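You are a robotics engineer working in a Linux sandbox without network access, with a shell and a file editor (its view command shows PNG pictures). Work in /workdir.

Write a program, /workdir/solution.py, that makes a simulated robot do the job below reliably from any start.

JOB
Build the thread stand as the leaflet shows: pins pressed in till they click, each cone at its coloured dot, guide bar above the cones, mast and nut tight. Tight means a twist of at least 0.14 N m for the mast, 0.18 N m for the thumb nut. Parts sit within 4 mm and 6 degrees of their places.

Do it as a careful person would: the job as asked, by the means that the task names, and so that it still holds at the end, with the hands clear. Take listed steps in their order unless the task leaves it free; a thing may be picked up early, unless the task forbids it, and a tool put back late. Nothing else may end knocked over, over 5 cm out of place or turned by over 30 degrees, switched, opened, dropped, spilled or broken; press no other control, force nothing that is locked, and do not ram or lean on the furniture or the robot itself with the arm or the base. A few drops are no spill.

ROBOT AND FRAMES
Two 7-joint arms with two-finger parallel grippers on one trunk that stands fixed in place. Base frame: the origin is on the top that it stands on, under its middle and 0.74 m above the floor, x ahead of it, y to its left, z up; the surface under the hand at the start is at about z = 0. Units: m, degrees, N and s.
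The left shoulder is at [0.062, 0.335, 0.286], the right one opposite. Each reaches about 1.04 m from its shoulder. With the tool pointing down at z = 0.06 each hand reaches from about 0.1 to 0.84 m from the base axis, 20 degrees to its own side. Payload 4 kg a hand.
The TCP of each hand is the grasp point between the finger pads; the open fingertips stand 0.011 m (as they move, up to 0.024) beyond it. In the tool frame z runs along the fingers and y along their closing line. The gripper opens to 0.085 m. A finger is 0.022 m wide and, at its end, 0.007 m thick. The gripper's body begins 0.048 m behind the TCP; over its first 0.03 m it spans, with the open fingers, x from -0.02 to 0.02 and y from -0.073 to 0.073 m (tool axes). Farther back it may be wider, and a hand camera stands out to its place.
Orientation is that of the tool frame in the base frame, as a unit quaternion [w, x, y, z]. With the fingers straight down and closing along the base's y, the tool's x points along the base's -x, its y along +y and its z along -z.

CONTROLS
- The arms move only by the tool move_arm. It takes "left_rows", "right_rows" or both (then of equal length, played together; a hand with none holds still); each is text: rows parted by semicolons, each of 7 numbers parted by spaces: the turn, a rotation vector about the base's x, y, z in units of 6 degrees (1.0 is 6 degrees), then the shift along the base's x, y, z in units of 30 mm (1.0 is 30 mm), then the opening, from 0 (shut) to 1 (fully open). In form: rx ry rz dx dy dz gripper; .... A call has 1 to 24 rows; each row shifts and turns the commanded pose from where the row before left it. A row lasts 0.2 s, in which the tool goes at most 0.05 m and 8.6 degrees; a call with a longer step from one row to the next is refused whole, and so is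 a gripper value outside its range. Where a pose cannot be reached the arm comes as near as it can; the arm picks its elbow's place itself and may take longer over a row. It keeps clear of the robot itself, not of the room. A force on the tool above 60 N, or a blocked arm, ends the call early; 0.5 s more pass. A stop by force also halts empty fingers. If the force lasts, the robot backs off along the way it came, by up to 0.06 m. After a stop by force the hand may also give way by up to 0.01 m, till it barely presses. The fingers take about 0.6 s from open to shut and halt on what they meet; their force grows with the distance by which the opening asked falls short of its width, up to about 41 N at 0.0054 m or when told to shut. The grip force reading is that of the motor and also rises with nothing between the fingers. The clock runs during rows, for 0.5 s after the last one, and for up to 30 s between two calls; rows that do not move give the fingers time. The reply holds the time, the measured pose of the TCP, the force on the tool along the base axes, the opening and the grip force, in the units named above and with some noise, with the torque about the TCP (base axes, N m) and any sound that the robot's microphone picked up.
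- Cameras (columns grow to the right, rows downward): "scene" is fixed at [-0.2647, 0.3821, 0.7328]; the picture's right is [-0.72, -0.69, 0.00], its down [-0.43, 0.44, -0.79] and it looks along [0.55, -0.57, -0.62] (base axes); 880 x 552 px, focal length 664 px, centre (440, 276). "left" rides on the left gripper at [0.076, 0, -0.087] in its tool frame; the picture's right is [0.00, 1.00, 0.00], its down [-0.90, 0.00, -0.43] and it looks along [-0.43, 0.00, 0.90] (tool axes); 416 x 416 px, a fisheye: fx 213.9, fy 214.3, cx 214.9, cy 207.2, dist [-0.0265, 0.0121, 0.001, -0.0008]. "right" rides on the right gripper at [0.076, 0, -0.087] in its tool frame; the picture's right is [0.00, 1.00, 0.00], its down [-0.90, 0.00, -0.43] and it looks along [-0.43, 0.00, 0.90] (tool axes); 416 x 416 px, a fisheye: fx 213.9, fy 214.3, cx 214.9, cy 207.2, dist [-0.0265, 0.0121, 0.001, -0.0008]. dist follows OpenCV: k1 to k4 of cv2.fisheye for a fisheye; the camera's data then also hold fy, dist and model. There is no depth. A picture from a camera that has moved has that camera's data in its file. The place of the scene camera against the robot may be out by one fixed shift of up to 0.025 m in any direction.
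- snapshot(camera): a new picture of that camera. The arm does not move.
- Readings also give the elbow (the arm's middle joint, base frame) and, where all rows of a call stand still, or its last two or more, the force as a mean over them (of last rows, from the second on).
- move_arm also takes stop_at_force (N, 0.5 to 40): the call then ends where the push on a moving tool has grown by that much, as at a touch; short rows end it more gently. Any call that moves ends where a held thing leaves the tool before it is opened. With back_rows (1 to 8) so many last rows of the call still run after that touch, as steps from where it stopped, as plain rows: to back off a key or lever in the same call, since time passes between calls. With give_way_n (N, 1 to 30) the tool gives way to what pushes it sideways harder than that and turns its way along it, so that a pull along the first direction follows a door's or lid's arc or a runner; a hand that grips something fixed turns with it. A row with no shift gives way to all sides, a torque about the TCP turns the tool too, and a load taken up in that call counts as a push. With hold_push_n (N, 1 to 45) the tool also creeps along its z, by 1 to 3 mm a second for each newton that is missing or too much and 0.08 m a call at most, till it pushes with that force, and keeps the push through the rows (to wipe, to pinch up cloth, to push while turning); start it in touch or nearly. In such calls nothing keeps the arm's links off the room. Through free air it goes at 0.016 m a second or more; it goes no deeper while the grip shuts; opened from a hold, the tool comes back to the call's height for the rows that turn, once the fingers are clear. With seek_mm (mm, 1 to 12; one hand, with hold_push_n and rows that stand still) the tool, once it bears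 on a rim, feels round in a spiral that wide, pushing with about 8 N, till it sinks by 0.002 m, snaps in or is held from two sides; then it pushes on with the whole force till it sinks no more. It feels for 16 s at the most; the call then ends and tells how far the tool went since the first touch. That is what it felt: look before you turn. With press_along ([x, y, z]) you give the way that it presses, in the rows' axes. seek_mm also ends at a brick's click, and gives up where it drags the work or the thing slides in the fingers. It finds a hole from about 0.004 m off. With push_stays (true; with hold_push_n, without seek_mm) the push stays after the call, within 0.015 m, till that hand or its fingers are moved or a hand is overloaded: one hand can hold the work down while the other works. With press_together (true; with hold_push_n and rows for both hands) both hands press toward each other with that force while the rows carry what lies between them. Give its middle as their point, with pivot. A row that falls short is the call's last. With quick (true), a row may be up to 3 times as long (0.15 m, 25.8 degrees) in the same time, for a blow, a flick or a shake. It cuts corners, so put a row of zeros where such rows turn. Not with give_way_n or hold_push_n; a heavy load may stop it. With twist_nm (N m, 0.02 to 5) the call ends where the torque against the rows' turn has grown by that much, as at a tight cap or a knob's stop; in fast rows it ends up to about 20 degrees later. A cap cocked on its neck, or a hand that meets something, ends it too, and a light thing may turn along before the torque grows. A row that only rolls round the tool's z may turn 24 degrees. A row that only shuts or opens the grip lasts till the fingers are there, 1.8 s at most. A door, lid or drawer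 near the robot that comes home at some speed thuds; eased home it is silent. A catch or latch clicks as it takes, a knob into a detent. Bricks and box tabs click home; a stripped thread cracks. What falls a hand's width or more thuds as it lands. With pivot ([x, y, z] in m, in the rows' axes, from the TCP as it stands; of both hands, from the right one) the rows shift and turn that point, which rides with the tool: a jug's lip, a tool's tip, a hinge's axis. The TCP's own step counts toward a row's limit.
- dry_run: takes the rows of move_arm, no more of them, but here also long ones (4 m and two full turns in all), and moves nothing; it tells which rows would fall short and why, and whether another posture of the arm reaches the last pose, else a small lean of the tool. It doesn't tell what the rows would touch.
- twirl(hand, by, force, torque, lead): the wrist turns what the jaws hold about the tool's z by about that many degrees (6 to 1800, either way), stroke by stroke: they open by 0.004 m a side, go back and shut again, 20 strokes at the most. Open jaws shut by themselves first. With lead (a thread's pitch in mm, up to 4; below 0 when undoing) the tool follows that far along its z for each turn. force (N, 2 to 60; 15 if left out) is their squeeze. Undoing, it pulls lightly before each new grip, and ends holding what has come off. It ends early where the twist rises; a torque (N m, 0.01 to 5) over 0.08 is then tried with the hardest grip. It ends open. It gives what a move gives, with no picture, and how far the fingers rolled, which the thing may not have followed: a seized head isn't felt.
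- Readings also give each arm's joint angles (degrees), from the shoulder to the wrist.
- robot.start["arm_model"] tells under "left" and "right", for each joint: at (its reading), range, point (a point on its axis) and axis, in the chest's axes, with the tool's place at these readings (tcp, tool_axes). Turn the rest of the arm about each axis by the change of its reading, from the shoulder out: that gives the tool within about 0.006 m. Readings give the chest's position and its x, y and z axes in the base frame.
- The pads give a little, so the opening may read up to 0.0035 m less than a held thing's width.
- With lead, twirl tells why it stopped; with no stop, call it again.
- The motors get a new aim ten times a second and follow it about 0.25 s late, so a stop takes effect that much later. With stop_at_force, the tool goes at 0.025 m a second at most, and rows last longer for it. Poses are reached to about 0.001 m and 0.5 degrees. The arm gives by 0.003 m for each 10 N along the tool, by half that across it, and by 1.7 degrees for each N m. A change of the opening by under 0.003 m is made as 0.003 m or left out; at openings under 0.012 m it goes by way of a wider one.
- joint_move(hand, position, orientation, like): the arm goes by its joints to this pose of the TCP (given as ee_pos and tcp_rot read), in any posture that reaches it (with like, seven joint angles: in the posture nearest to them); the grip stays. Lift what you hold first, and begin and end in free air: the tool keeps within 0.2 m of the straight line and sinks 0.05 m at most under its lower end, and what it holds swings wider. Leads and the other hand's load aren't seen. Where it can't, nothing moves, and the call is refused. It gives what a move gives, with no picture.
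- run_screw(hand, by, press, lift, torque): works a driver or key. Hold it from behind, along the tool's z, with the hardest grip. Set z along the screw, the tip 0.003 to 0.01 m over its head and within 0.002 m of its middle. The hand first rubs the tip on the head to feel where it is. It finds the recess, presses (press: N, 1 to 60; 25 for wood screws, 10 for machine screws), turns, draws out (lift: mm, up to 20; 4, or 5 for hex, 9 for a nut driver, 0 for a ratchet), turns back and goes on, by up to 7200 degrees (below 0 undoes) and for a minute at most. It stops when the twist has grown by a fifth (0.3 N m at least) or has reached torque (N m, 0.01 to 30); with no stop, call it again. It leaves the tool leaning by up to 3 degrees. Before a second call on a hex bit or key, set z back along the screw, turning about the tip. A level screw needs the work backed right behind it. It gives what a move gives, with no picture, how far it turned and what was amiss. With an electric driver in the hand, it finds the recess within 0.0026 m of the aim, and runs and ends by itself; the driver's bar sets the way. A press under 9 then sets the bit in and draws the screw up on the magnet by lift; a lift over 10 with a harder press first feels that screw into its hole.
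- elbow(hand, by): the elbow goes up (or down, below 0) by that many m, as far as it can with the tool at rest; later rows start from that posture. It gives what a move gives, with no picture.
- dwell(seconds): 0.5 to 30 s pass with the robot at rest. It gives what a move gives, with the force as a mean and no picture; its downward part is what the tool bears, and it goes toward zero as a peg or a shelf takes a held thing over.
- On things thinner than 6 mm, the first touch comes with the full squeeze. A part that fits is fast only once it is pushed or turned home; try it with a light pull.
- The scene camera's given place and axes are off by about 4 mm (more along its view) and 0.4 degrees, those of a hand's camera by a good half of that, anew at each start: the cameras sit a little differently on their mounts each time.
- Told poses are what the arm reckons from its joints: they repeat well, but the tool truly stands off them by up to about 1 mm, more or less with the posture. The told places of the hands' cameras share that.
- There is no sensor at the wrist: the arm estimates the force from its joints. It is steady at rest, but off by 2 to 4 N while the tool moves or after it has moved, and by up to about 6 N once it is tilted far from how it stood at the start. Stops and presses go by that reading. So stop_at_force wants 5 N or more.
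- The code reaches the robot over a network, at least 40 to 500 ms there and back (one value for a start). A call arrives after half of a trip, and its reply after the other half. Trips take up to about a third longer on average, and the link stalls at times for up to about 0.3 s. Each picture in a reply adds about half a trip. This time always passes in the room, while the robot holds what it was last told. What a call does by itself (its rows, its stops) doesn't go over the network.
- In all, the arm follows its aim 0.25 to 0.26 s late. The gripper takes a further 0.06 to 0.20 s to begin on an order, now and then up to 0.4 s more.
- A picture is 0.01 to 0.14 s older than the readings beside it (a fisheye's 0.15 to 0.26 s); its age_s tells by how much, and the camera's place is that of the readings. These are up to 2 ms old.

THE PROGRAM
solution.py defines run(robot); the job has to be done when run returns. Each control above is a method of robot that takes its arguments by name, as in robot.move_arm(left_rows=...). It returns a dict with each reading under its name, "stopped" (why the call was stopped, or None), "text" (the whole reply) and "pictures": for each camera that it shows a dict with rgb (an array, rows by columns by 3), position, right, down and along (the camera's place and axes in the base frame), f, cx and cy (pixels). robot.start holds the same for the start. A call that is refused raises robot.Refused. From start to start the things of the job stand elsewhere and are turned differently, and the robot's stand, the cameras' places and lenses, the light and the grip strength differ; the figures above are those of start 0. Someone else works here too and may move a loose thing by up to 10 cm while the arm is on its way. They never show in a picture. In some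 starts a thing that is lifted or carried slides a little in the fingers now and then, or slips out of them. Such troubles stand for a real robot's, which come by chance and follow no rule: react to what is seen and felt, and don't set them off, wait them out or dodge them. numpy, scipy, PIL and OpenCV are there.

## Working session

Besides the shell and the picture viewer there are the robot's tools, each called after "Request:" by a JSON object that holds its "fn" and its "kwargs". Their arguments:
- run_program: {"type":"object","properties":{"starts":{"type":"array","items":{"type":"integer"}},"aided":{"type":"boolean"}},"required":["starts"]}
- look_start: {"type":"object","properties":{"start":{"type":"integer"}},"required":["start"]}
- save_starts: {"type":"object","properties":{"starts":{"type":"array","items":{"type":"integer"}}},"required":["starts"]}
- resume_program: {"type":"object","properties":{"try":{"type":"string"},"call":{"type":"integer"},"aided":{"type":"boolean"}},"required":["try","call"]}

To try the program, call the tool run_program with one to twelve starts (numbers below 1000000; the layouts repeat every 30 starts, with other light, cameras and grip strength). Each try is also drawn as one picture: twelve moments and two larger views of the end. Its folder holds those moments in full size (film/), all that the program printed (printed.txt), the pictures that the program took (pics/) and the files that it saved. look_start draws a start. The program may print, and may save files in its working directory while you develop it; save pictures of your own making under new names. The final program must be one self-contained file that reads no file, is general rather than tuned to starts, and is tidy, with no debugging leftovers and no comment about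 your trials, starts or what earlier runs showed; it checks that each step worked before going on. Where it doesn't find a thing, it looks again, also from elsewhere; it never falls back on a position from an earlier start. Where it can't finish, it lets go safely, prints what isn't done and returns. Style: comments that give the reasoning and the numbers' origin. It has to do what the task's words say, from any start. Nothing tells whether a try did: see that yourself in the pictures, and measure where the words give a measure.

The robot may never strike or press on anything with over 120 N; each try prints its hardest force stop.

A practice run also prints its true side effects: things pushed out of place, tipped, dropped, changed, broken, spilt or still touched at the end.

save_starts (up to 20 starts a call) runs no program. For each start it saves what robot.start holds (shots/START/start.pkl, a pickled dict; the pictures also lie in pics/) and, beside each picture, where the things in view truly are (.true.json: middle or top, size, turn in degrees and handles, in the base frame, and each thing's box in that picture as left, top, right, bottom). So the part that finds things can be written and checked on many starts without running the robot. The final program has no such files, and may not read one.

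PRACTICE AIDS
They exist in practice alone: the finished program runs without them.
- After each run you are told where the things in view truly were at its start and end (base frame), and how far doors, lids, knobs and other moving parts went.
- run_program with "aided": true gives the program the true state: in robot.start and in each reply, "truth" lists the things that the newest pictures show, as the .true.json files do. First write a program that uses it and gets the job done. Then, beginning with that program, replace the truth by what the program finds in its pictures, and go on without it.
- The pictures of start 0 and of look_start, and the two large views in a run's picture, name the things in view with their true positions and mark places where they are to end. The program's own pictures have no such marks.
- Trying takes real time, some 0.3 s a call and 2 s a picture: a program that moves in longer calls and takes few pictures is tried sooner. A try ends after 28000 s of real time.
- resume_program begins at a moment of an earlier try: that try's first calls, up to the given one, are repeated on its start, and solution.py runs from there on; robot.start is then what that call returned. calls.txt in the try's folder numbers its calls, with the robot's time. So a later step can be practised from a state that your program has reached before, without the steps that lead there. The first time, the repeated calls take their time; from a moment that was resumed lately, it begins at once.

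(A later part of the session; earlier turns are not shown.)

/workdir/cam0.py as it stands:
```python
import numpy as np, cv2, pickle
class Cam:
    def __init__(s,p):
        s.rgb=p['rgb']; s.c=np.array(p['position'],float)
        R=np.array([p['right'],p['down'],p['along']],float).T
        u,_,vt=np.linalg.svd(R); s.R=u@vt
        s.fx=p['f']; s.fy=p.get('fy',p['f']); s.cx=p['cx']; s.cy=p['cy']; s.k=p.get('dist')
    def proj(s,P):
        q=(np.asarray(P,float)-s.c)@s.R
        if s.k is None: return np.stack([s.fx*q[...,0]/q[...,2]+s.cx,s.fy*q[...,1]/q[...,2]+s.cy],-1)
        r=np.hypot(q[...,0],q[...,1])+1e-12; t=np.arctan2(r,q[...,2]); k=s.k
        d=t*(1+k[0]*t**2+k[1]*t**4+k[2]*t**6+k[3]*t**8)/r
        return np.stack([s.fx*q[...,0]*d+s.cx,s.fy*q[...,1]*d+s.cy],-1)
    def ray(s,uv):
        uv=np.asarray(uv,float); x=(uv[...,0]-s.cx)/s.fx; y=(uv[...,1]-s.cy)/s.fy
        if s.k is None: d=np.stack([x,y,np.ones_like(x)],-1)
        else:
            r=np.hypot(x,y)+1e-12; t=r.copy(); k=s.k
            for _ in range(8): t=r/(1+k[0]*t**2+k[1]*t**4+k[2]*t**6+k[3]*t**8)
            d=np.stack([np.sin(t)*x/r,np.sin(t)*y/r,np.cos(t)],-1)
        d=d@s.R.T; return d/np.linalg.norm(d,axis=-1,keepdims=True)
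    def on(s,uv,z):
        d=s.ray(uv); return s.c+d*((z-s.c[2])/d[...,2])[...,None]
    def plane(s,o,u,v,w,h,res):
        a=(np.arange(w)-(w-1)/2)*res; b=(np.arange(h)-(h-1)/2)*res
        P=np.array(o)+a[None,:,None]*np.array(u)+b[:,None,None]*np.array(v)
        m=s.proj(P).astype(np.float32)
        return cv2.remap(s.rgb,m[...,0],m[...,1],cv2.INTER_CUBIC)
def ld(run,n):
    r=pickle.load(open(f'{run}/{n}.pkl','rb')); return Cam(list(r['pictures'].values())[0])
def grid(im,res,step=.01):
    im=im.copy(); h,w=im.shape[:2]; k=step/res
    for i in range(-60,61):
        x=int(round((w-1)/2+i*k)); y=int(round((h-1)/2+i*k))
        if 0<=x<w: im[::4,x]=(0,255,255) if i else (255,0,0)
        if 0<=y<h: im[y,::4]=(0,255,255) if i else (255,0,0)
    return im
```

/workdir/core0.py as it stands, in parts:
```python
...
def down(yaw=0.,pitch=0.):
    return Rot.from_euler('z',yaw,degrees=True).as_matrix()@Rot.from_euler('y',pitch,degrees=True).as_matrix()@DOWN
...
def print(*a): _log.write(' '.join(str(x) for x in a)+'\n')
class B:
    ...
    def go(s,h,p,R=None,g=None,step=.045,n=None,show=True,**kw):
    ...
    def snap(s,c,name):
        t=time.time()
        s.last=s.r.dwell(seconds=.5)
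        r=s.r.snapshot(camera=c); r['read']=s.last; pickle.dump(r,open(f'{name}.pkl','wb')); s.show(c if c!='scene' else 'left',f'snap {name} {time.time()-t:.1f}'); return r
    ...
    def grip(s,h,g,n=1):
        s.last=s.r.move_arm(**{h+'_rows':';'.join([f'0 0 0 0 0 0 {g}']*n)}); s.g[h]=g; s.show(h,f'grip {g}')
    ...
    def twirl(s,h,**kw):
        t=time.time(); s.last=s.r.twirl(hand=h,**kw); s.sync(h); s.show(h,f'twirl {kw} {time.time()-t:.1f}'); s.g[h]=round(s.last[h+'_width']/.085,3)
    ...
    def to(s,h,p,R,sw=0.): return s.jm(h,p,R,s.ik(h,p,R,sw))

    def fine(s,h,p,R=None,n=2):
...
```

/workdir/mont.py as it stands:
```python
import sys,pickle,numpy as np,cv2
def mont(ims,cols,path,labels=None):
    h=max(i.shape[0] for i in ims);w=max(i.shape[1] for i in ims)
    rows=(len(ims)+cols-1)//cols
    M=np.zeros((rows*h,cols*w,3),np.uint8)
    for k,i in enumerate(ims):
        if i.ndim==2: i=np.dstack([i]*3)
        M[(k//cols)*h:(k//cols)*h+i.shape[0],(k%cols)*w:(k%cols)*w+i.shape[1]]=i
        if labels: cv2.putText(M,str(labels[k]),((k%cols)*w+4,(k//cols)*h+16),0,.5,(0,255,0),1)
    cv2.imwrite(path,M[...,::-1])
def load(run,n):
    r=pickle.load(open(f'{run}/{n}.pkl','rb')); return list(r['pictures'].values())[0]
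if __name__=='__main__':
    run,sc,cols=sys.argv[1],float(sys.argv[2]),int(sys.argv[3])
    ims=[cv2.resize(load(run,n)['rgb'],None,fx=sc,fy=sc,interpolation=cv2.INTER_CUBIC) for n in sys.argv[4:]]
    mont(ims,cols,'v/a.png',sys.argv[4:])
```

```bash
cd /workdir; grep -v '^snap\|^left_\|^right_\|^chest' runs/008_start0/log.txt | sed 's/stopped in row/SIR/; s/the force on the tool changed.*got/force/; s/stop None \[\] \[\]//; s/T \[[^]]*\]//' | cut -c1-260; python3 mont.py runs/008_start0 .8 6 a b c d e f g h i j k l m n o p q r
```

```text
go [0.245 0.    0.25 ] {} rt=0.9 | t 350.2 [0.2447, -0.0, 0.2503] [0.001, 0.708, 0.706, 0.002] F [0.6, 0.3, -1.9]  w 0.0292 0.2 J [64.4, 12.9, 4.5, 102.7, -0.9, 64.4, -149.4] 
grip 0.55 | t 351.2 [0.2447, -0.0, 0.2501] [0.0, 0.708, 0.706, 0.001] F [0.6, 0.3, -1.8]  w 0.0471 0.0 J [64.3, 13.0, 4.5, 102.7, -0.9, 64.4, -149.4] 
jm [ 0.27 -0.    0.3 ] [51.2, 33.1, -0.0, 69.7, -8.3, 105.9, -106.5] 1.8 | t 354.1 [0.2701, 0.0001, 0.3002] [-0.228, 0.856, 0.448, -0.119] F [0.1, 1.6, 0.0]  w 0.0471 0.0 J [51.0, 33.1, -0.1, 69.7, -8.3, 105.8, -106.6] 
jm [ 0.27 -0.    0.3 ] [51.2, 33.1, -0.0, 69.7, -8.3, 105.9, 163.5] 8.8 | t 369.6 [0.2697, 0.0004, 0.3001] [-0.244, 0.291, 0.922, 0.078] F [1.1, 0.4, 0.3]  w 0.0471 0.0 J [49.5, 33.1, -3.0, 69.7, -7.1, 105.6, 162.4] 
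jm [0.253, 0.136, 0.1] [8.1, 28.3, 0.0, 136.0, -51.3, 43.0, 158.5] 2.5 | t 374.9 [0.2527, 0.136, 0.1005] [-0.26, -0.476, 0.826, -0.151] F [1.1, 0.4, -0.2]  w 0.0471 0.0 J [6.8, 28.3, -1.3, 136.1, -50.7, 42.6, 158.2] 
grip 0.85 | t 376.1 [0.2526, 0.1362, 0.1004] [-0.26, -0.476, 0.826, -0.152] F [0.8, 0.4, 0.3]  w 0.0725 0.0 J [6.8, 28.3, -1.3, 136.1, -50.7, 42.6, 158.2] 
   err [ 0.4 -0.2 -0.4] [0.16 0.15 0.03]
   err [-0.3  0.5  0.7] [-0.29 -0.24  0.1 ]
go [0.2564 0.142  0.0503] {} rt=0.6 | t 382.1 [0.2561, 0.1426, 0.0504] [-0.261, -0.476, 0.826, -0.152] F [-0.7, 1.3, 1.1]  w 0.0725 0.1 J [-2.0, 39.0, -11.2, 136.6, -54.8, 31.4, 166.2] 
   err [ 0.3 -0.4 -0.3] [0.05 0.12 0.11]
   err [-0.4  0.1 -0.1] [0.05 0.12 0.11]
go [0.2564 0.142  0.0233] {} rt=0.8 | t 388.3 [0.2563, 0.1422, 0.0236] [-0.261, -0.48, 0.824, -0.152] F [-0.8, 1.1, 0.1]  w 0.0725 0.0 J [-9.5, 46.4, -21.5, 136.6, -52.9, 21.3, 165.1] 
grip 0 | t 390.1 [0.2563, 0.1418, 0.0245] [-0.26, -0.48, 0.824, -0.153] F [0.8, 1.9, 5.7]  w 0.0481 41.0 J [-9.6, 46.2, -21.7, 136.7, -53.1, 21.1, 165.2] 
go [0.2564 0.142  0.1703] {} rt=1.6 | t 392.8 [0.2557, 0.1422, 0.1708] [-0.26, -0.479, 0.824, -0.152] F [-0.9, 1.2, -1.4]  w 0.0481 40.9 J [-8.1, 17.3, -17.7, 131.1, -36.0, 51.5, 137.7] 
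jm [ 0.245      -0.00561708  0.16932982] [40.5, 12.3, -0.0, 138.4, -80.1, 26.3, 122.8] 3.1 | t 395.8 [0.2443, -0.0056, 0.1691] [0.213, 0.674, -0.674, 0.214] F [0.8, 1.5, -1.2]  w 0.0481 41.1 J [38.1, 12.3, -2.6, 138.7, -80.8, 25.7, 123.7] 
go [ 0.245  -0.0056  0.1443] {} rt=0.9 | t 396.7 [0.245, -0.0054, 0.1444] [0.213, 0.674, -0.674, 0.214] F [0.6, 0.9, -0.3]  w 0.0481 41.1 J [37.6, 17.1, -3.2, 140.6, -94.5, 25.0, 139.0] 
   err [ 0.1 -0.1 -0.3] [ 0.15  0.08 -0.02]
   err [ 0.  -0.   0.1] [ 0.15  0.08 -0.02]
go [ 0.245  -0.0056  0.1193] {'stop_at_force': 6} rt=2.0 | t 404.2 [0.2449, -0.0057, 0.1186] [0.213, 0.674, -0.674, 0.214] F [-0.2, 0.9, -0.5]  w 0.0481 40.6 J [39.8, 22.4, -0.6, 142.4, -108.4, 27.2, 154.5] 
go [ 0.245  -0.0056  0.0353] {'stop_at_force': 6} rt=4.7 | t 409.6 [0.246, -0.0059, 0.0408] [-0.212, -0.675, 0.675, -0.211] F [-0.2, 0.4, -0.5]  w 0.0481 41.0 J [53.0, 40.8, 17.2, 145.2, -125.5, 46.5, 175.1] stop SIR 17 (left hand): force [] []
grip 0.75 | t 414.0 [0.246, -0.0061, 0.0407] [-0.212, -0.675, 0.675, -0.211] F [-0.4, 0.4, -0.3]  w 0.0637 0.1 J [52.1, 40.6, 16.0, 145.1, -126.0, 45.8, 175.6] 
go [0.246  0.0285 0.0899] {} rt=1.0 | t 415.6 [0.2459, -0.0061, 0.0414] [-0.212, -0.675, 0.675, -0.211] F [-1.2, 0.5, -1.2]  w 0.0637 0.1 J [52.1, 40.4, 16.0, 145.0, -125.8, 45.6, 175.4] stop None ['left hand out of reach, approached as far as the arm can: row
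go [ 0.2459 -0.0061  0.1914] {} rt=1.3 | t 417.5 [0.2466, -0.0057, 0.1919] [0.212, 0.676, -0.675, 0.208] F [-0.4, 1.6, -2.6]  w 0.0637 0.0 J [43.0, 8.6, 3.3, 135.8, -67.5, 29.0, 109.1] 
jm [0.35, 0.25, 0.3] [15.4, 0.3, 0.0, 107.7, -0.0, 72.0, 74.6] 2.7 | t 422.9 [0.3496, 0.2503, 0.3003] [0.0, -0.706, 0.708, 0.0] F [0.2, 0.5, -1.6]  w 0.0637 0.1 J [24.9, -0.1, 9.8, 108.0, 0.0, 72.1, 75.0] 
jm [0.368, -0.571, 0.15] [-38.0, 22.6, -0.0, 110.5, 0.0, 46.9, -82.0] 1.3 | t 425.0 [0.3677, -0.5707, 0.1502] [0.001, -0.499, 0.867, 0.0] F [-0.8, -1.6, 1.2]  w 0.0513 0.1 J [-39.0, 22.5, -0.9, 110.6, 0.4, 46.8, -82.3] 
grip 0.75 | t 425.9 [0.3678, -0.5707, 0.1499] [0.001, -0.499, 0.866, -0.001] F [-0.9, -1.9, 1.1]  w 0.0644 0.0 J [-38.9, 22.5, -0.9, 110.7, 0.4, 46.7, -82.3] 
   err [ 0.1 -0.3  0.1] [0.04 0.16 0.1 ]
   err [ 0.2 -0.3  0.1] [0.04 0.16 0.1 ]
go [ 0.368 -0.571  0.055] {} rt=0.8 | t 432.2 [0.3684, -0.5716, 0.0545] [0.0, -0.503, 0.864, 0.004] F [-1.2, -1.6, 0.2]  w 0.0644 0.1 J [-39.0, 33.9, -0.9, 115.6, 0.7, 30.9, -82.0] 
grip 0 | t 433.4 [0.3684, -0.5714, 0.0549] [0.0, -0.503, 0.864, 0.003] F [-1.3, -1.5, 0.0]  w 0.0368 40.1 J [-39.0, 33.8, -0.8, 115.7, 0.7, 30.8, -82.0] 
go [ 0.368 -0.571  0.28 ] {} rt=1.8 | t 436.5 [0.3683, -0.571, 0.2808] [0.0, -0.503, 0.864, 0.004] F [-1.7, -0.3, 0.1]  w 0.0368 41.1 J [-39.4, 13.4, -1.4, 96.2, 0.2, 70.9, -81.7] 
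jm [0.245, -0.0125, 0.28] [59.8, 10.0, -0.0, 100.6, 0.0, 69.4, 30.2] 7.6 | t 442.9 [0.2449, -0.0131, 0.2797] [0.0, 0.708, 0.706, 0.0] F [-0.1, -1.6, 0.4]  w 0.0368 40.7 J [56.3, 10.1, -3.8, 100.6, 0.7, 69.3, 29.5] 
go [ 0.245  -0.0125  0.18  ] {} rt=1.4 | t 444.1 [0.2448, -0.0124, 0.1795] [-0.001, 0.708, 0.706, 0.001] F [-1.2, -1.7, -0.3]  w 0.0368 40.9 J [58.2, 17.1, -1.7, 112.2, 0.6, 50.6, 29.6] 
   err [ 0.2 -0.1  0.2] [-0.16 -0.    0.16]
go [ 0.245  -0.0125  0.075 ] {'stop_at_force': 6} rt=4.8 | t 451.3 [0.2451, -0.0121, 0.0838] [0.0, 0.708, 0.706, 0.0] F [-0.7, -1.1, 1.0]  w 0.0368 40.7 J [58.0, 28.0, -2.1, 119.1, 1.7, 32.8, 28.5] stop SIR 21 (right hand): force [] []
grip 0.7 | t 453.5 [0.2452, -0.012, 0.0838] [0.0, 0.708, 0.706, 0.0] F [-0.7, -1.0, 1.0]  w 0.0596 0.0 J [58.0, 28.0, -2.1, 119.1, 1.7, 32.8, 28.5] 
go [ 0.245  -0.0125  0.28  ] {} rt=1.0 | t 455.1 [0.2451, -0.0138, 0.28] [-0.001, 0.708, 0.706, 0.002] F [-1.2, -0.8, -0.2]  w 0.0596 0.1 J [55.7, 9.9, -4.4, 100.8, 0.8, 69.2, 29.5] 
jm [0.35, -0.45, 0.3] [-22.5, 2.0, 0.0, 105.9, -0.0, 72.1, -97.5] 4.8 | t 463.5 [0.3499, -0.4502, 0.2998] [0.0, -0.501, 0.865, 0.0] F [-1.1, -0.6, 0.4]  w 0.0596 0.0 J [-14.3, 1.8, 8.8, 106.2, -0.3, 72.0, -96.6] 
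jm [0.162, -0.007, 0.2] [73.2, 13.5, 0.0, 112.6, -0.0, 53.8, 46.8] 2.1 | t 466.4 [0.1614, -0.0066, 0.2002] [0.001, -0.499, 0.866, 0.002] F [2.4, -0.2, -0.2]  w 0.0637 0.1 J [70.9, 13.7, -2.7, 112.5, 1.0, 54.1, 46.0] 
grip 0.6 | t 467.4 [0.1617, -0.007, 0.2003] [0.001, -0.499, 0.866, 0.001] F [1.4, 0.8, -0.5]  w 0.0508 0.0 J [70.8, 13.7, -2.7, 112.4, 0.9, 54.1, 46.1] 
go [ 0.162 -0.007  0.06 ] {} rt=0.9 | t 468.8 [0.162, -0.0067, 0.0598] [0.001, -0.5, 0.866, 0.002] F [1.1, 0.6, 0.8]  w 0.0508 0.1 J [72.1, 30.2, -1.2, 123.0, 1.5, 27.1, 45.5] 
   err [ 0.1 -0.4 -0.1] [-0.16  0.04 -0.  ]
   err [-0.6  0.3 -0.1] [-0.16  0.04 -0.  ]
go [ 0.162 -0.007  0.031] {} rt=0.9 | t 475.0 [0.1614, -0.0072, 0.0302] [-0.003, -0.5, 0.866, 0.0] F [1.1, 0.8, 0.2]  w 0.0508 0.1 J [71.5, 34.5, -1.6, 124.2, 1.6, 21.2, 45.6] 
grip 0 | t 476.2 [0.1612, -0.0072, 0.0307] [-0.002, -0.499, 0.867, -0.003] F [-0.1, 0.6, -0.3]  w 0.0168 41.0 J [71.9, 34.3, -1.4, 124.7, 1.8, 20.6, 45.3] 
go [ 0.162 -0.007  0.17 ] {} rt=2.2 | t 479.0 [0.1616, -0.0071, 0.17] [-0.002, -0.5, 0.866, -0.003] F [0.2, 0.0, -2.7]  w 0.0168 41.3 J [71.6, 16.1, -1.5, 116.0, 0.4, 47.5, 46.7] 
jm [0.245, -0.0125, 0.17] [61.6, 20.5, -0.0, 109.2, 0.0, 50.4, 108.4] 5.4 | t 482.9 [0.245, -0.0124, 0.1702] [0.001, -0.087, 0.996, 0.0] F [0.5, 0.8, -1.3]  w 0.0168 40.7 J [62.1, 20.4, 0.8, 109.2, -0.2, 50.3, 108.8] 
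go [ 0.245  -0.0125  0.15  ] {} rt=1.1 | t 483.7 [0.2453, -0.0128, 0.1496] [0.001, -0.087, 0.996, 0.0] F [1.0, 0.6, 0.5]  w 0.0168 40.7 J [61.8, 22.4, 0.5, 110.9, -0.1, 46.6, 108.6] 
   err [-0.3  0.2  0.2] [-0.01  0.11  0.02]
   err [-0.3  0.2  0.2] [-0.01  0.11  0.02]
go [ 0.245  -0.0125  0.11  ] {'stop_at_force': 6} rt=5.9 | t 491.7 [0.2448, -0.0123, 0.1217] [0.001, -0.087, 0.996, 0.0] F [1.4, 0.7, 1.3]  w 0.0168 41.0 J [62.7, 25.3, 1.6, 113.1, -0.9, 41.6, 109.4] stop SIR 12 (left hand): force [] []
still {'hold_push_n': 8} | t 495.2 [0.245, -0.0126, 0.1216] [-0.001, -0.087, 0.996, -0.001] F [0.5, 2.3, 7.8]  w 0.0168 40.8 J [62.4, 25.3, 1.4, 113.0, -1.0, 41.6, 109.7] 
still {'hold_push_n': 14} | t 497.4 [0.2449, -0.0127, 0.1216] [-0.001, -0.087, 0.996, -0.001] F [0.5, 3.0, 14.1]  w 0.0168 41.6 J [62.4, 25.3, 1.3, 113.1, -1.0, 41.5, 109.6] 
still {'hold_push_n': 20} | t 499.6 [0.2451, -0.0132, 0.1214] [0.0, -0.087, 0.996, -0.002] F [0.0, 4.2, 18.6]  w 0.0168 41.5 J [62.3, 25.3, 1.2, 113.1, -0.9, 41.4, 109.5] 
grip 0.6 | t 502.6 [0.2451, -0.0135, 0.1214] [0.0, -0.087, 0.996, -0.003] F [1.2, 0.8, 0.5]  w 0.0508 0.0 J [62.2, 25.3, 1.1, 113.1, -0.8, 41.4, 109.4] 
go [ 0.245  -0.0125  0.3   ] {} rt=1.1 | t 504.1 [0.2444, -0.0112, 0.2915] [-0.003, -0.086, 0.996, 0.001] F [1.0, -0.4, -1.2]  w 0.0508 0.1 J [60.2, 12.3, -1.3, 95.5, 0.0, 72.4, 108.6] 
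```

View /workdir/v/a.png

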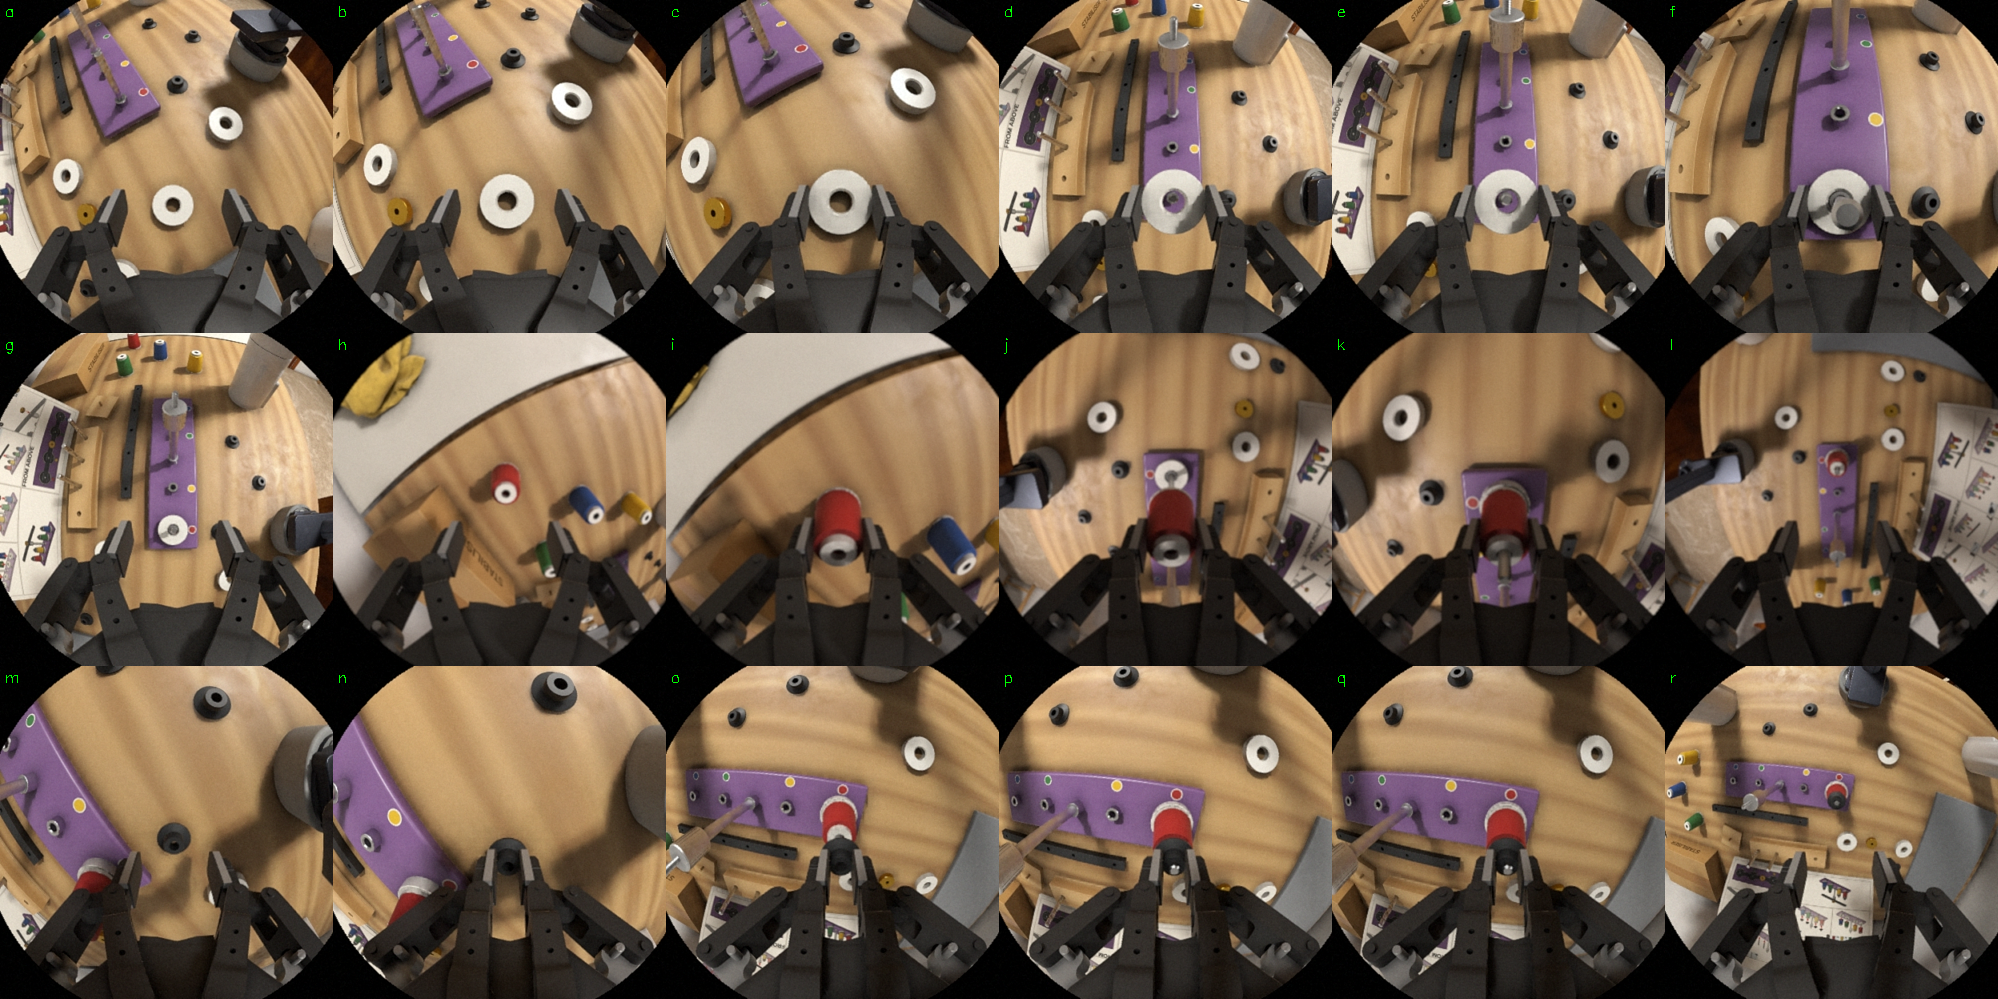

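```bash
cd /workdir && python3 - <<'E'
from cam0 import *; from mont import mont
from scipy.spatial.transform import Rotation as Rot
R='runs/008_start0'
ims=[]
for n,ax in (('g1',0),('g2',1)):
    r=pickle.load(open(f'{R}/{n}.pkl','rb')); c=ld(R,n); rd=r['read']
    q=rd['left_tcp_rot']; T=Rot.from_quat([*q[1:],q[0]]).as_matrix(); p=np.array(rd['left_ee_pos'])
    im=c.plane(p-T[:,2]*.15,T[:,ax],T[:,2],700,1000,.0004)
    im=(255*(im/255.)**.6).astype(np.uint8)
    ims.append(grid(im,.0004,.01))
c=Cam(pickle.load(open('shots/4/start.pkl','rb'))['pictures']['scene'])
v=np.array([c.c[1],-c.c[0],0]);v/=np.linalg.norm(v)
im=c.plane([0,0,.12],-v,[0,0,-1],600,1000,.0004); ims.append(grid((255*(im/255.)**.6).astype(np.uint8),.0004,.01))
mont(ims,3,'v/a.png')
E
```

```text
(no output)
```

View /workdir/v/a.png

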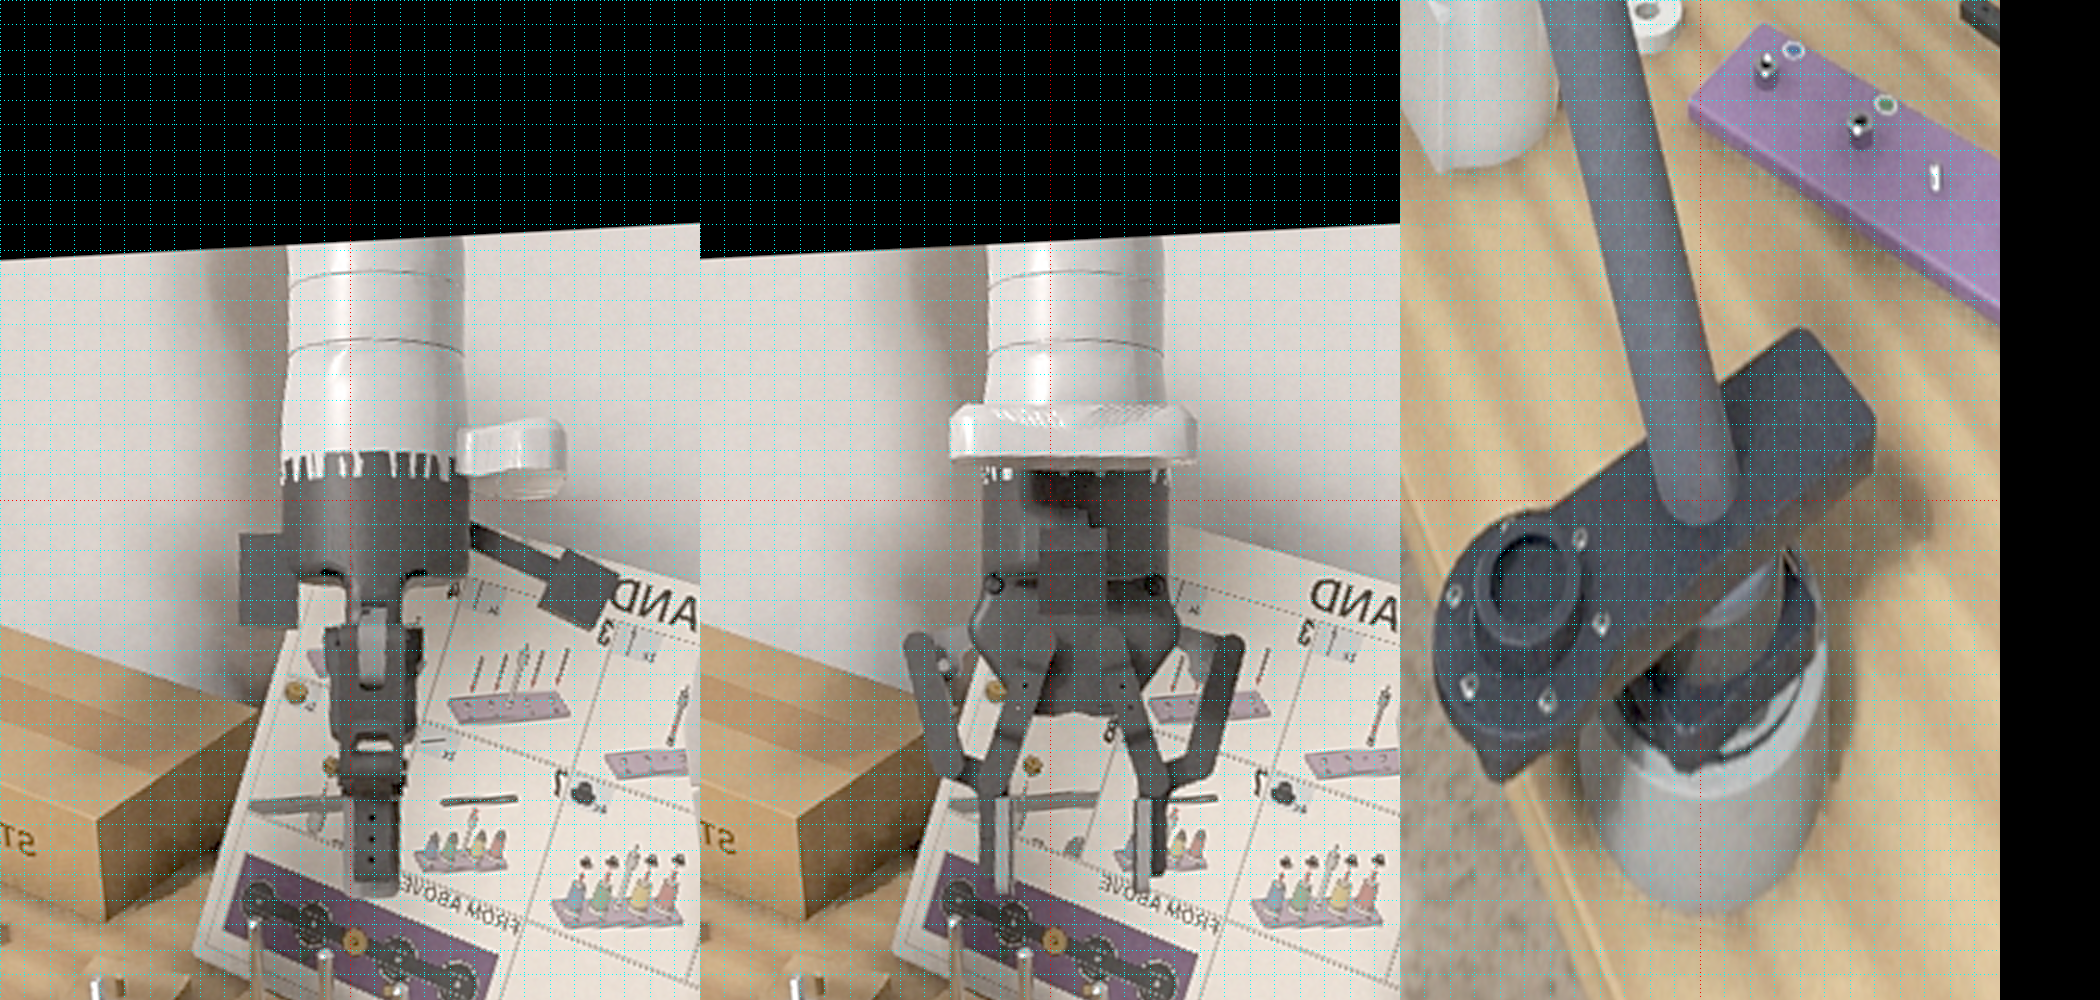

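```bash
cd /workdir && python3 - <<'E'
from cam0 import *
R='runs/004_start0'
for n,z in (('i',.012),('j',.012),('k',.012)):
    c=ld(R,n); im=c.plane([.35,.104,z],[1,0,0],[0,1,0],300,300,.0003).astype(float)
    g=cv2.GaussianBlur(im.sum(2),(0,0),4); y,x=np.unravel_index(g[80:230,120:260].argmin(),(150,140)); print(n,c.c,.35+(x+120-149.5)*.0003,.104+(y+80-149.5)*.0003)
E
cat core0.py > solution.py; cat >> solution.py <<'E'
def run(robot):
    b=B(robot)
    b.go('left',[.245,0,.25]); b.to('left',[.35,.25,.3],down(90))
    b.to('right',[.328,-.205,.2],down(-91)); b.grip('right',.45); b.go('right',[.328,-.205,.06]); b.fine('right',[.328,-.205,.06]); b.snap('right','a')
    b.go('right',[.328,-.205,.027],step=.01); b.grip('right',0); b.snap('right','b')
    b.go('right',[.328,-.205,.25]); b.go('right',[.245,-.135,.25],down(-90)); b.go('right',[.245,-.135,.222]); b.fine('right',[.245,-.135,.222]); b.snap('right','c')
    b.go('right',[.245,-.135,.18],step=.003,stop_at_force=6); b.snap('right','d')
    b.grip('right',.4); b.go('right',[.245,-.135,.3]); b.snap('right','e'); b.to('right',[.35,-.45,.3],down(-60))
    N=[.3640,.0950]
    b.to('left',N+[.2],down(90+30)); b.grip('left',.5); b.go('left',N+[.06]); b.fine('left',N+[.06]); b.snap('left','f')
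    c=b.snap('left','f')['pictures']['left']
E
sed -i '$d' solution.py
python3 - <<'E'
s=open('/workdir/cam0.py').read()
s=s[s.index('class Cam'):s.index('def ld')]
open('/workdir/solution.py','a').write('''    P=[]
    for k,(yaw) in enumerate((120,)):
        for dx in (0,):
            R=down(yaw); b.go('left',np.array(N+[.05])-R[:,0]*.076,R); r=b.snap('left','f2'); c=Cam(r['pictures']['left'])
            im=c.plane(N+[.012],[1,0,0],[0,1,0],101,101,.0003).astype(float)
            g=cv2.GaussianBlur(im.sum(2),(0,0),5); y,x=np.unravel_index(g.argmin(),g.shape); N=[N[0]+(x-50)*.0003,N[1]+(y-50)*.0003]; print(N)
    b.go('left',N+[.05]); b.fine('left',N+[.05]); b.go('left',N+[.028],step=.01); b.grip('left',0); b.snap('left','g')
    b.go('left',N+[.26]); b.to('left',[.245,-.135,.26],down(90)); b.go('left',[.245,-.135,.225]); b.fine('left',[.245,-.135,.225]); b.snap('left','h')
    b.go('left',[.245,-.135,.2],step=.002,stop_at_force=6); b.snap('left','i')
    for i in range(6):
        b.twirl('left',by=720,force=15,lead=1.0,torque=.25); b.snap('left','t%d'%i); print([t for t in b.r.snapshot(camera='scene')['truth'] if t['name'] in('guide bar','mast','thread stand base')])
        if b.last['stopped']: break
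    for tq in (.35,.5,1.):
        b.twirl('left',by=60,force=15,lead=1.0,torque=tq); print([t for t in b.r.snapshot(camera='scene')['truth'] if t['name'] in('guide bar','mast','thread stand base')])
'''+s)
E
```

```text
i [0.2554 0.1196 0.1373] 0.36305 0.09484999999999999
j [ 0.3384 -0.0345  0.2878] 0.35674999999999996 0.09905
k [ 0.3384 -0.0349  0.2075] 0.35674999999999996 0.10055
```

```bash
cd /workdir && sed -i 's/N=\[.3640,.0950\]/N=[.357,.096]/; s/N+\[.012\]/N+[.018]/; s/N+\[.028\]/N+[.029]/' solution.py && sed -i "s/b.to('left',\[.245,-.135,.26\],down(90)); b.go('left',\[.245,-.135,.225\]); b.fine('left',\[.245,-.135,.225\])/b.to('left',[.245,-.135,.26],down(90)); b.go('left',[.245,-.135,.228]); b.fine('left',[.245,-.135,.228])/" solution.py && python3 -m py_compile solution.py
```

```text
(no output)
```

Request:
{"fn": "resume_program", "kwargs": {"try": "runs/007_start0", "call": 86, "aided": true}}

```text
start 0: the program ran to its end; ended at 465 s after 92 calls; force stops 0; side effects: ts mast is still touched; picture: runs/009_start0/film.png
truly, at the start (base frame, m): thread stand base middle [0.245, -0.135, 0.015], turned -90.0 degrees; cone seat middle [0.364, 0.034, 0.007], turned 3.0 degrees; thread cone middle [0.368, -0.571, 0.031], turned 122.0 degrees; spool cap middle [0.162, -0.007, 0.008], turned -55.0 degrees; cone seat middle [0.362, 0.188, 0.007], turned 100.0 degrees; thread cone middle [0.186, -0.42, 0.031], turned -45.0 degrees; spool cap middle [0.072, -0.099, 0.008], turned 70.0 degrees; cone seat middle [0.253, 0.136, 0.007], turned -102.0 degrees; thread cone middle [0.371, -0.415, 0.031], turned -117.0 degrees; spool cap middle [0.429, 0.19, 0.008], turned -54.0 degrees; cone seat middle [0.14, 0.082, 0.007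], turned -57.0 degrees; thread cone middle [0.279, -0.483, 0.031], turned -69.0 degrees; spool cap middle [0.121, -0.186, 0.008], turned 146.0 degrees; guide bar middle [0.328, -0.205, 0.006], turned -91.0 degrees; mast middle [0.409, -0.285, 0.098], turned 164.0 degrees; spool pin middle [0.413, -0.036, 0.053], turned -178.0 degrees
truly, at the end (base frame, m): thread stand base middle [0.245, -0.135, 0.015], turned -90.0 degrees; cone seat middle [0.364, 0.034, 0.007], turned 3.0 degrees; thread cone middle [0.368, -0.571, 0.031], turned 122.0 degrees; spool cap middle [0.162, -0.007, 0.008], turned -55.0 degrees; cone seat middle [0.362, 0.188, 0.007], turned 100.0 degrees; thread cone middle [0.186, -0.42, 0.031], turned -45.0 degrees; spool cap middle [0.072, -0.099, 0.008], turned 70.0 degrees; cone seat middle [0.253, 0.136, 0.007], turned -102.0 degrees; thread cone middle [0.371, -0.415, 0.031], turned -117.0 degrees; spool cap middle [0.429, 0.19, 0.008], turned -54.0 degrees; cone seat middle [0.14, 0.082, 0.007], turned -57.0 degrees; thread cone middle [0.279, -0.483, 0.031], turned -69.0 degrees; spool cap middle [0.121, -0.186, 0.008], turned 146.0 degrees; guide bar middle [0.245, -0.134, 0.172], turned -90.0 degrees; mast middle [0.245, -0.135, 0.102], turned 164.0 degrees; spool pin middle [0.245, -0.013, 0.064], turned 94.0 degrees
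```

```bash
cd /workdir; grep -v '^snap\|^left_\|^right_\|^chest' runs/009_start0/log.txt | sed 's/stopped in row/SIR/; s/the force on the tool changed.*got/force/; s/stop None \[\] \[\]//; s/T \[[^]]*\]//; s/.size.: \[[^]]*\]//g' | cut -c1-400 | tail -32; python3 mont.py runs/009_start0 .8 6 a b c d e f f2 g h i t0 
```

```text
   err [ 0.  -0.2  0. ] [-0.1   0.06  0.1 ]
go [0.319  0.1618 0.05  ] {} rt=0.7 | t 414.0 [0.3185, 0.1618, 0.0505] [0.0, 0.866, -0.501, 0.003] F [1.0, 1.3, -1.7]  w 0.0423 0.0 J [31.5, 28.5, -1.6, 131.7, 2.3, 19.5, 25.0] 
[np.float64(0.35519999999999996), np.float64(0.0936)]
go [0.3552 0.0936 0.05  ] {} rt=0.7 | t 416.3 [0.355, 0.0938, 0.0502] [-0.002, 0.865, -0.501, -0.001] F [1.1, 0.8, 1.7]  w 0.0423 0.0 J [37.9, 33.4, -1.0, 118.6, 1.6, 28.1, 20.0] 
   err [ 0.3 -0.2 -0.5] [-0.1   0.06  0.1 ]
   err [-0.3  0.5  0.4] [-0.1   0.06  0.1 ]
go [0.3552 0.0936 0.029 ] {} rt=0.8 | t 421.2 [0.3546, 0.094, 0.0283] [0.002, 0.867, -0.498, -0.001] F [-0.2, -0.6, 1.6]  w 0.0423 0.0 J [37.3, 36.4, -1.3, 119.5, 1.4, 24.2, 20.1] 
grip 0 | t 422.5 [0.3549, 0.0939, 0.029] [0.002, 0.867, -0.498, 0.0] F [0.9, 1.4, 0.8]  w 0.0271 40.5 J [37.3, 36.3, -1.3, 119.5, 1.4, 24.2, 20.1] 
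go [0.3552 0.0936 0.26  ] {} rt=1.2 | t 425.0 [0.3549, 0.0935, 0.154] [0.002, 0.867, -0.498, 0.002] F [0.3, 0.7, -0.3]  w 0.0 32.7 J [36.2, 20.7, -2.8, 112.7, 1.1, 46.4, 20.3] stop SIR 4 (left hand): the held thing left the tool; the commanded pose is now the measured one [] []
jm [0.245, -0.135, 0.26] [68.3, 28.1, 0.0, 78.0, 0.0, 73.9, 21.7] 1.9 | t 427.3 [0.2443, -0.1357, 0.2593] [0.002, -0.706, 0.708, -0.001] F [2.7, 0.1, 0.1]  w 0.0 33.2 J [67.2, 28.3, -1.9, 77.9, 1.2, 73.8, 20.9] 
go [ 0.245 -0.135  0.228] {} rt=0.7 | t 428.1 [0.2453, -0.1351, 0.2282] [-0.001, 0.707, -0.707, 0.001] F [1.5, 1.4, 0.2]  w 0.0 32.7 J [66.8, 29.6, -2.2, 81.7, 1.3, 68.6, 20.8] 
   err [-0.3  0.  -0.1] [ 0.    0.16 -0.  ]
   err [0.5 0.7 0.6] [ 0.    0.16 -0.  ]
go [ 0.245 -0.135  0.2  ] {'stop_at_force': 6} rt=2.5 | t 435.8 [0.2454, -0.135, 0.2129] [0.003, 0.707, -0.707, -0.004] F [0.1, 1.3, 1.1]  w 0.0 32.7 J [66.2, 30.6, -2.6, 83.0, 0.9, 66.7, 21.2] stop SIR 11 (left hand): force [] []
twirl {'by': 720, 'force': 15, 'lead': 1.0, 'torque': 0.25} 2.8 | t 439.1 [0.2454, -0.135, 0.2128] [0.003, 0.707, -0.707, -0.004] F [0.2, 1.1, 0.7]  w 0.0 33.1 J [66.2, 30.6, -2.6, 83.0, 0.9, 66.6, 21.2] stop the jaws are shut, and hold nothing ['fingers rolled: 0.0', 'strokes: 0', 'stopped: the jaws are shut, and hold nothing'] []
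[{'name': 'thread stand base', 'centre': [0.245, -0.135, 0.015], , 'yaw': -90.0, 'tilt': 0, 'foot_top_z': [0.0, 0.03]}, {'name': 'guide bar', 'centre': [0.245, -0.134, 0.172], , 'yaw': -90.0, 'tilt': 0, 'foot_top_z': [0.166, 0.178]}, {'name': 'mast', 'centre': [0.245, -0.135, 0.102], , 'yaw': 164.0, 'tilt': 0, 'foot_top_z': [0.016, 0.188]}]
twirl {'by': 720, 'force': 15, 'lead': 1.0, 'torque': 0.25} 3.2 | t 442.8 [0.2454, -0.135, 0.2128] [0.003, 0.707, -0.707, -0.004] F [0.2, 1.1, 0.7]  w 0.0 33.0 J [66.2, 30.6, -2.6, 83.0, 0.9, 66.6, 21.2] stop the jaws are shut, and hold nothing ['fingers rolled: 0.0', 'strokes: 0', 'stopped: the jaws are shut, and hold nothing'] []
[{'name': 'thread stand base', 'centre': [0.245, -0.135, 0.015], , 'yaw': -90.0, 'tilt': 0, 'foot_top_z': [0.0, 0.03]}, {'name': 'guide bar', 'centre': [0.245, -0.134, 0.172], , 'yaw': -90.0, 'tilt': 0, 'foot_top_z': [0.166, 0.178]}, {'name': 'mast', 'centre': [0.245, -0.135, 0.102], , 'yaw': 164.0, 'tilt': 0, 'foot_top_z': [0.016, 0.188]}]
twirl {'by': 720, 'force': 15, 'lead': 1.0, 'torque': 0.25} 2.7 | t 446.3 [0.2454, -0.135, 0.2128] [0.003, 0.707, -0.707, -0.004] F [0.1, 1.0, 0.7]  w 0.0 32.6 J [66.2, 30.6, -2.6, 83.0, 0.9, 66.6, 21.2] stop the jaws are shut, and hold nothing ['fingers rolled: 0.0', 'strokes: 0', 'stopped: the jaws are shut, and hold nothing'] []
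[{'name': 'thread stand base', 'centre': [0.245, -0.135, 0.015], , 'yaw': -90.0, 'tilt': 0, 'foot_top_z': [0.0, 0.03]}, {'name': 'guide bar', 'centre': [0.245, -0.134, 0.172], , 'yaw': -90.0, 'tilt': 0, 'foot_top_z': [0.166, 0.178]}, {'name': 'mast', 'centre': [0.245, -0.135, 0.102], , 'yaw': 164.0, 'tilt': 0, 'foot_top_z': [0.016, 0.188]}]
twirl {'by': 720, 'force': 15, 'lead': 1.0, 'torque': 0.25} 2.7 | t 449.8 [0.2454, -0.135, 0.2128] [0.003, 0.707, -0.707, -0.003] F [0.1, 1.0, 0.6]  w 0.0 33.6 J [66.2, 30.6, -2.6, 83.0, 0.9, 66.6, 21.2] stop the jaws are shut, and hold nothing ['fingers rolled: 0.0', 'strokes: 0', 'stopped: the jaws are shut, and hold nothing'] []
[{'name': 'thread stand base', 'centre': [0.245, -0.135, 0.015], , 'yaw': -90.0, 'tilt': 0, 'foot_top_z': [0.0, 0.03]}, {'name': 'guide bar', 'centre': [0.245, -0.134, 0.172], , 'yaw': -90.0, 'tilt': 0, 'foot_top_z': [0.166, 0.178]}, {'name': 'mast', 'centre': [0.245, -0.135, 0.102], , 'yaw': 164.0, 'tilt': 0, 'foot_top_z': [0.016, 0.188]}]
twirl {'by': 720, 'force': 15, 'lead': 1.0, 'torque': 0.25} 2.7 | t 453.4 [0.2454, -0.135, 0.2128] [0.003, 0.707, -0.707, -0.003] F [0.2, 1.0, 0.6]  w 0.0 32.7 J [66.2, 30.6, -2.6, 83.0, 0.9, 66.6, 21.2] stop the jaws are shut, and hold nothing ['fingers rolled: 0.0', 'strokes: 0', 'stopped: the jaws are shut, and hold nothing'] []
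[{'name': 'thread stand base', 'centre': [0.245, -0.135, 0.015], , 'yaw': -90.0, 'tilt': 0, 'foot_top_z': [0.0, 0.03]}, {'name': 'guide bar', 'centre': [0.245, -0.134, 0.172], , 'yaw': -90.0, 'tilt': 0, 'foot_top_z': [0.166, 0.178]}, {'name': 'mast', 'centre': [0.245, -0.135, 0.102], , 'yaw': 164.0, 'tilt': 0, 'foot_top_z': [0.016, 0.188]}]
twirl {'by': 720, 'force': 15, 'lead': 1.0, 'torque': 0.25} 2.4 | t 456.9 [0.2454, -0.135, 0.2128] [0.003, 0.707, -0.707, -0.003] F [0.2, 1.0, 0.6]  w 0.0 33.2 J [66.2, 30.6, -2.6, 83.0, 0.9, 66.6, 21.2] stop the jaws are shut, and hold nothing ['fingers rolled: 0.0', 'strokes: 0', 'stopped: the jaws are shut, and hold nothing'] []
[{'name': 'thread stand base', 'centre': [0.245, -0.135, 0.015], , 'yaw': -90.0, 'tilt': 0, 'foot_top_z': [0.0, 0.03]}, {'name': 'guide bar', 'centre': [0.245, -0.134, 0.172], , 'yaw': -90.0, 'tilt': 0, 'foot_top_z': [0.166, 0.178]}, {'name': 'mast', 'centre': [0.245, -0.135, 0.102], , 'yaw': 164.0, 'tilt': 0, 'foot_top_z': [0.016, 0.188]}]
twirl {'by': 60, 'force': 15, 'lead': 1.0, 'torque': 0.35} 2.5 | t 460.3 [0.2454, -0.1351, 0.2128] [0.003, 0.707, -0.707, -0.003] F [0.2, 1.0, 0.5]  w 0.0 32.8 J [66.2, 30.6, -2.6, 83.0, 0.9, 66.6, 21.2] stop the jaws are shut, and hold nothing ['fingers rolled: 0.0', 'strokes: 0', 'stopped: the jaws are shut, and hold nothing'] []
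[{'name': 'thread stand base', 'centre': [0.245, -0.135, 0.015], , 'yaw': -90.0, 'tilt': 0, 'foot_top_z': [0.0, 0.03]}, {'name': 'guide bar', 'centre': [0.245, -0.134, 0.172], , 'yaw': -90.0, 'tilt': 0, 'foot_top_z': [0.166, 0.178]}, {'name': 'mast', 'centre': [0.245, -0.135, 0.102], , 'yaw': 164.0, 'tilt': 0, 'foot_top_z': [0.016, 0.188]}]
twirl {'by': 60, 'force': 15, 'lead': 1.0, 'torque': 0.5} 2.7 | t 462.6 [0.2454, -0.1351, 0.2128] [0.003, 0.707, -0.707, -0.003] F [0.2, 1.0, 0.6]  w 0.0 32.7 J [66.2, 30.6, -2.6, 83.0, 0.9, 66.6, 21.2] stop the jaws are shut, and hold nothing ['fingers rolled: 0.0', 'strokes: 0', 'stopped: the jaws are shut, and hold nothing'] []
[{'name': 'thread stand base', 'centre': [0.245, -0.135, 0.015], , 'yaw': -90.0, 'tilt': 0, 'foot_top_z': [0.0, 0.03]}, {'name': 'guide bar', 'centre': [0.245, -0.134, 0.172], , 'yaw': -90.0, 'tilt': 0, 'foot_top_z': [0.166, 0.178]}, {'name': 'mast', 'centre': [0.245, -0.135, 0.102], , 'yaw': 164.0, 'tilt': 0, 'foot_top_z': [0.016, 0.188]}]
twirl {'by': 60, 'force': 15, 'lead': 1.0, 'torque': 1.0} 2.6 | t 464.9 [0.2454, -0.1351, 0.2128] [0.003, 0.707, -0.707, -0.003] F [0.1, 1.0, 0.6]  w 0.0 32.8 J [66.2, 30.6, -2.6, 83.0, 0.9, 66.6, 21.2] stop the jaws are shut, and hold nothing ['fingers rolled: 0.0', 'strokes: 0', 'stopped: the jaws are shut, and hold nothing'] []
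[{'name': 'thread stand base', 'centre': [0.245, -0.135, 0.015], , 'yaw': -90.0, 'tilt': 0, 'foot_top_z': [0.0, 0.03]}, {'name': 'guide bar', 'centre': [0.245, -0.134, 0.172], , 'yaw': -90.0, 'tilt': 0, 'foot_top_z': [0.166, 0.178]}, {'name': 'mast', 'centre': [0.245, -0.135, 0.102], , 'yaw': 164.0, 'tilt': 0, 'foot_top_z': [0.016, 0.188]}]
```

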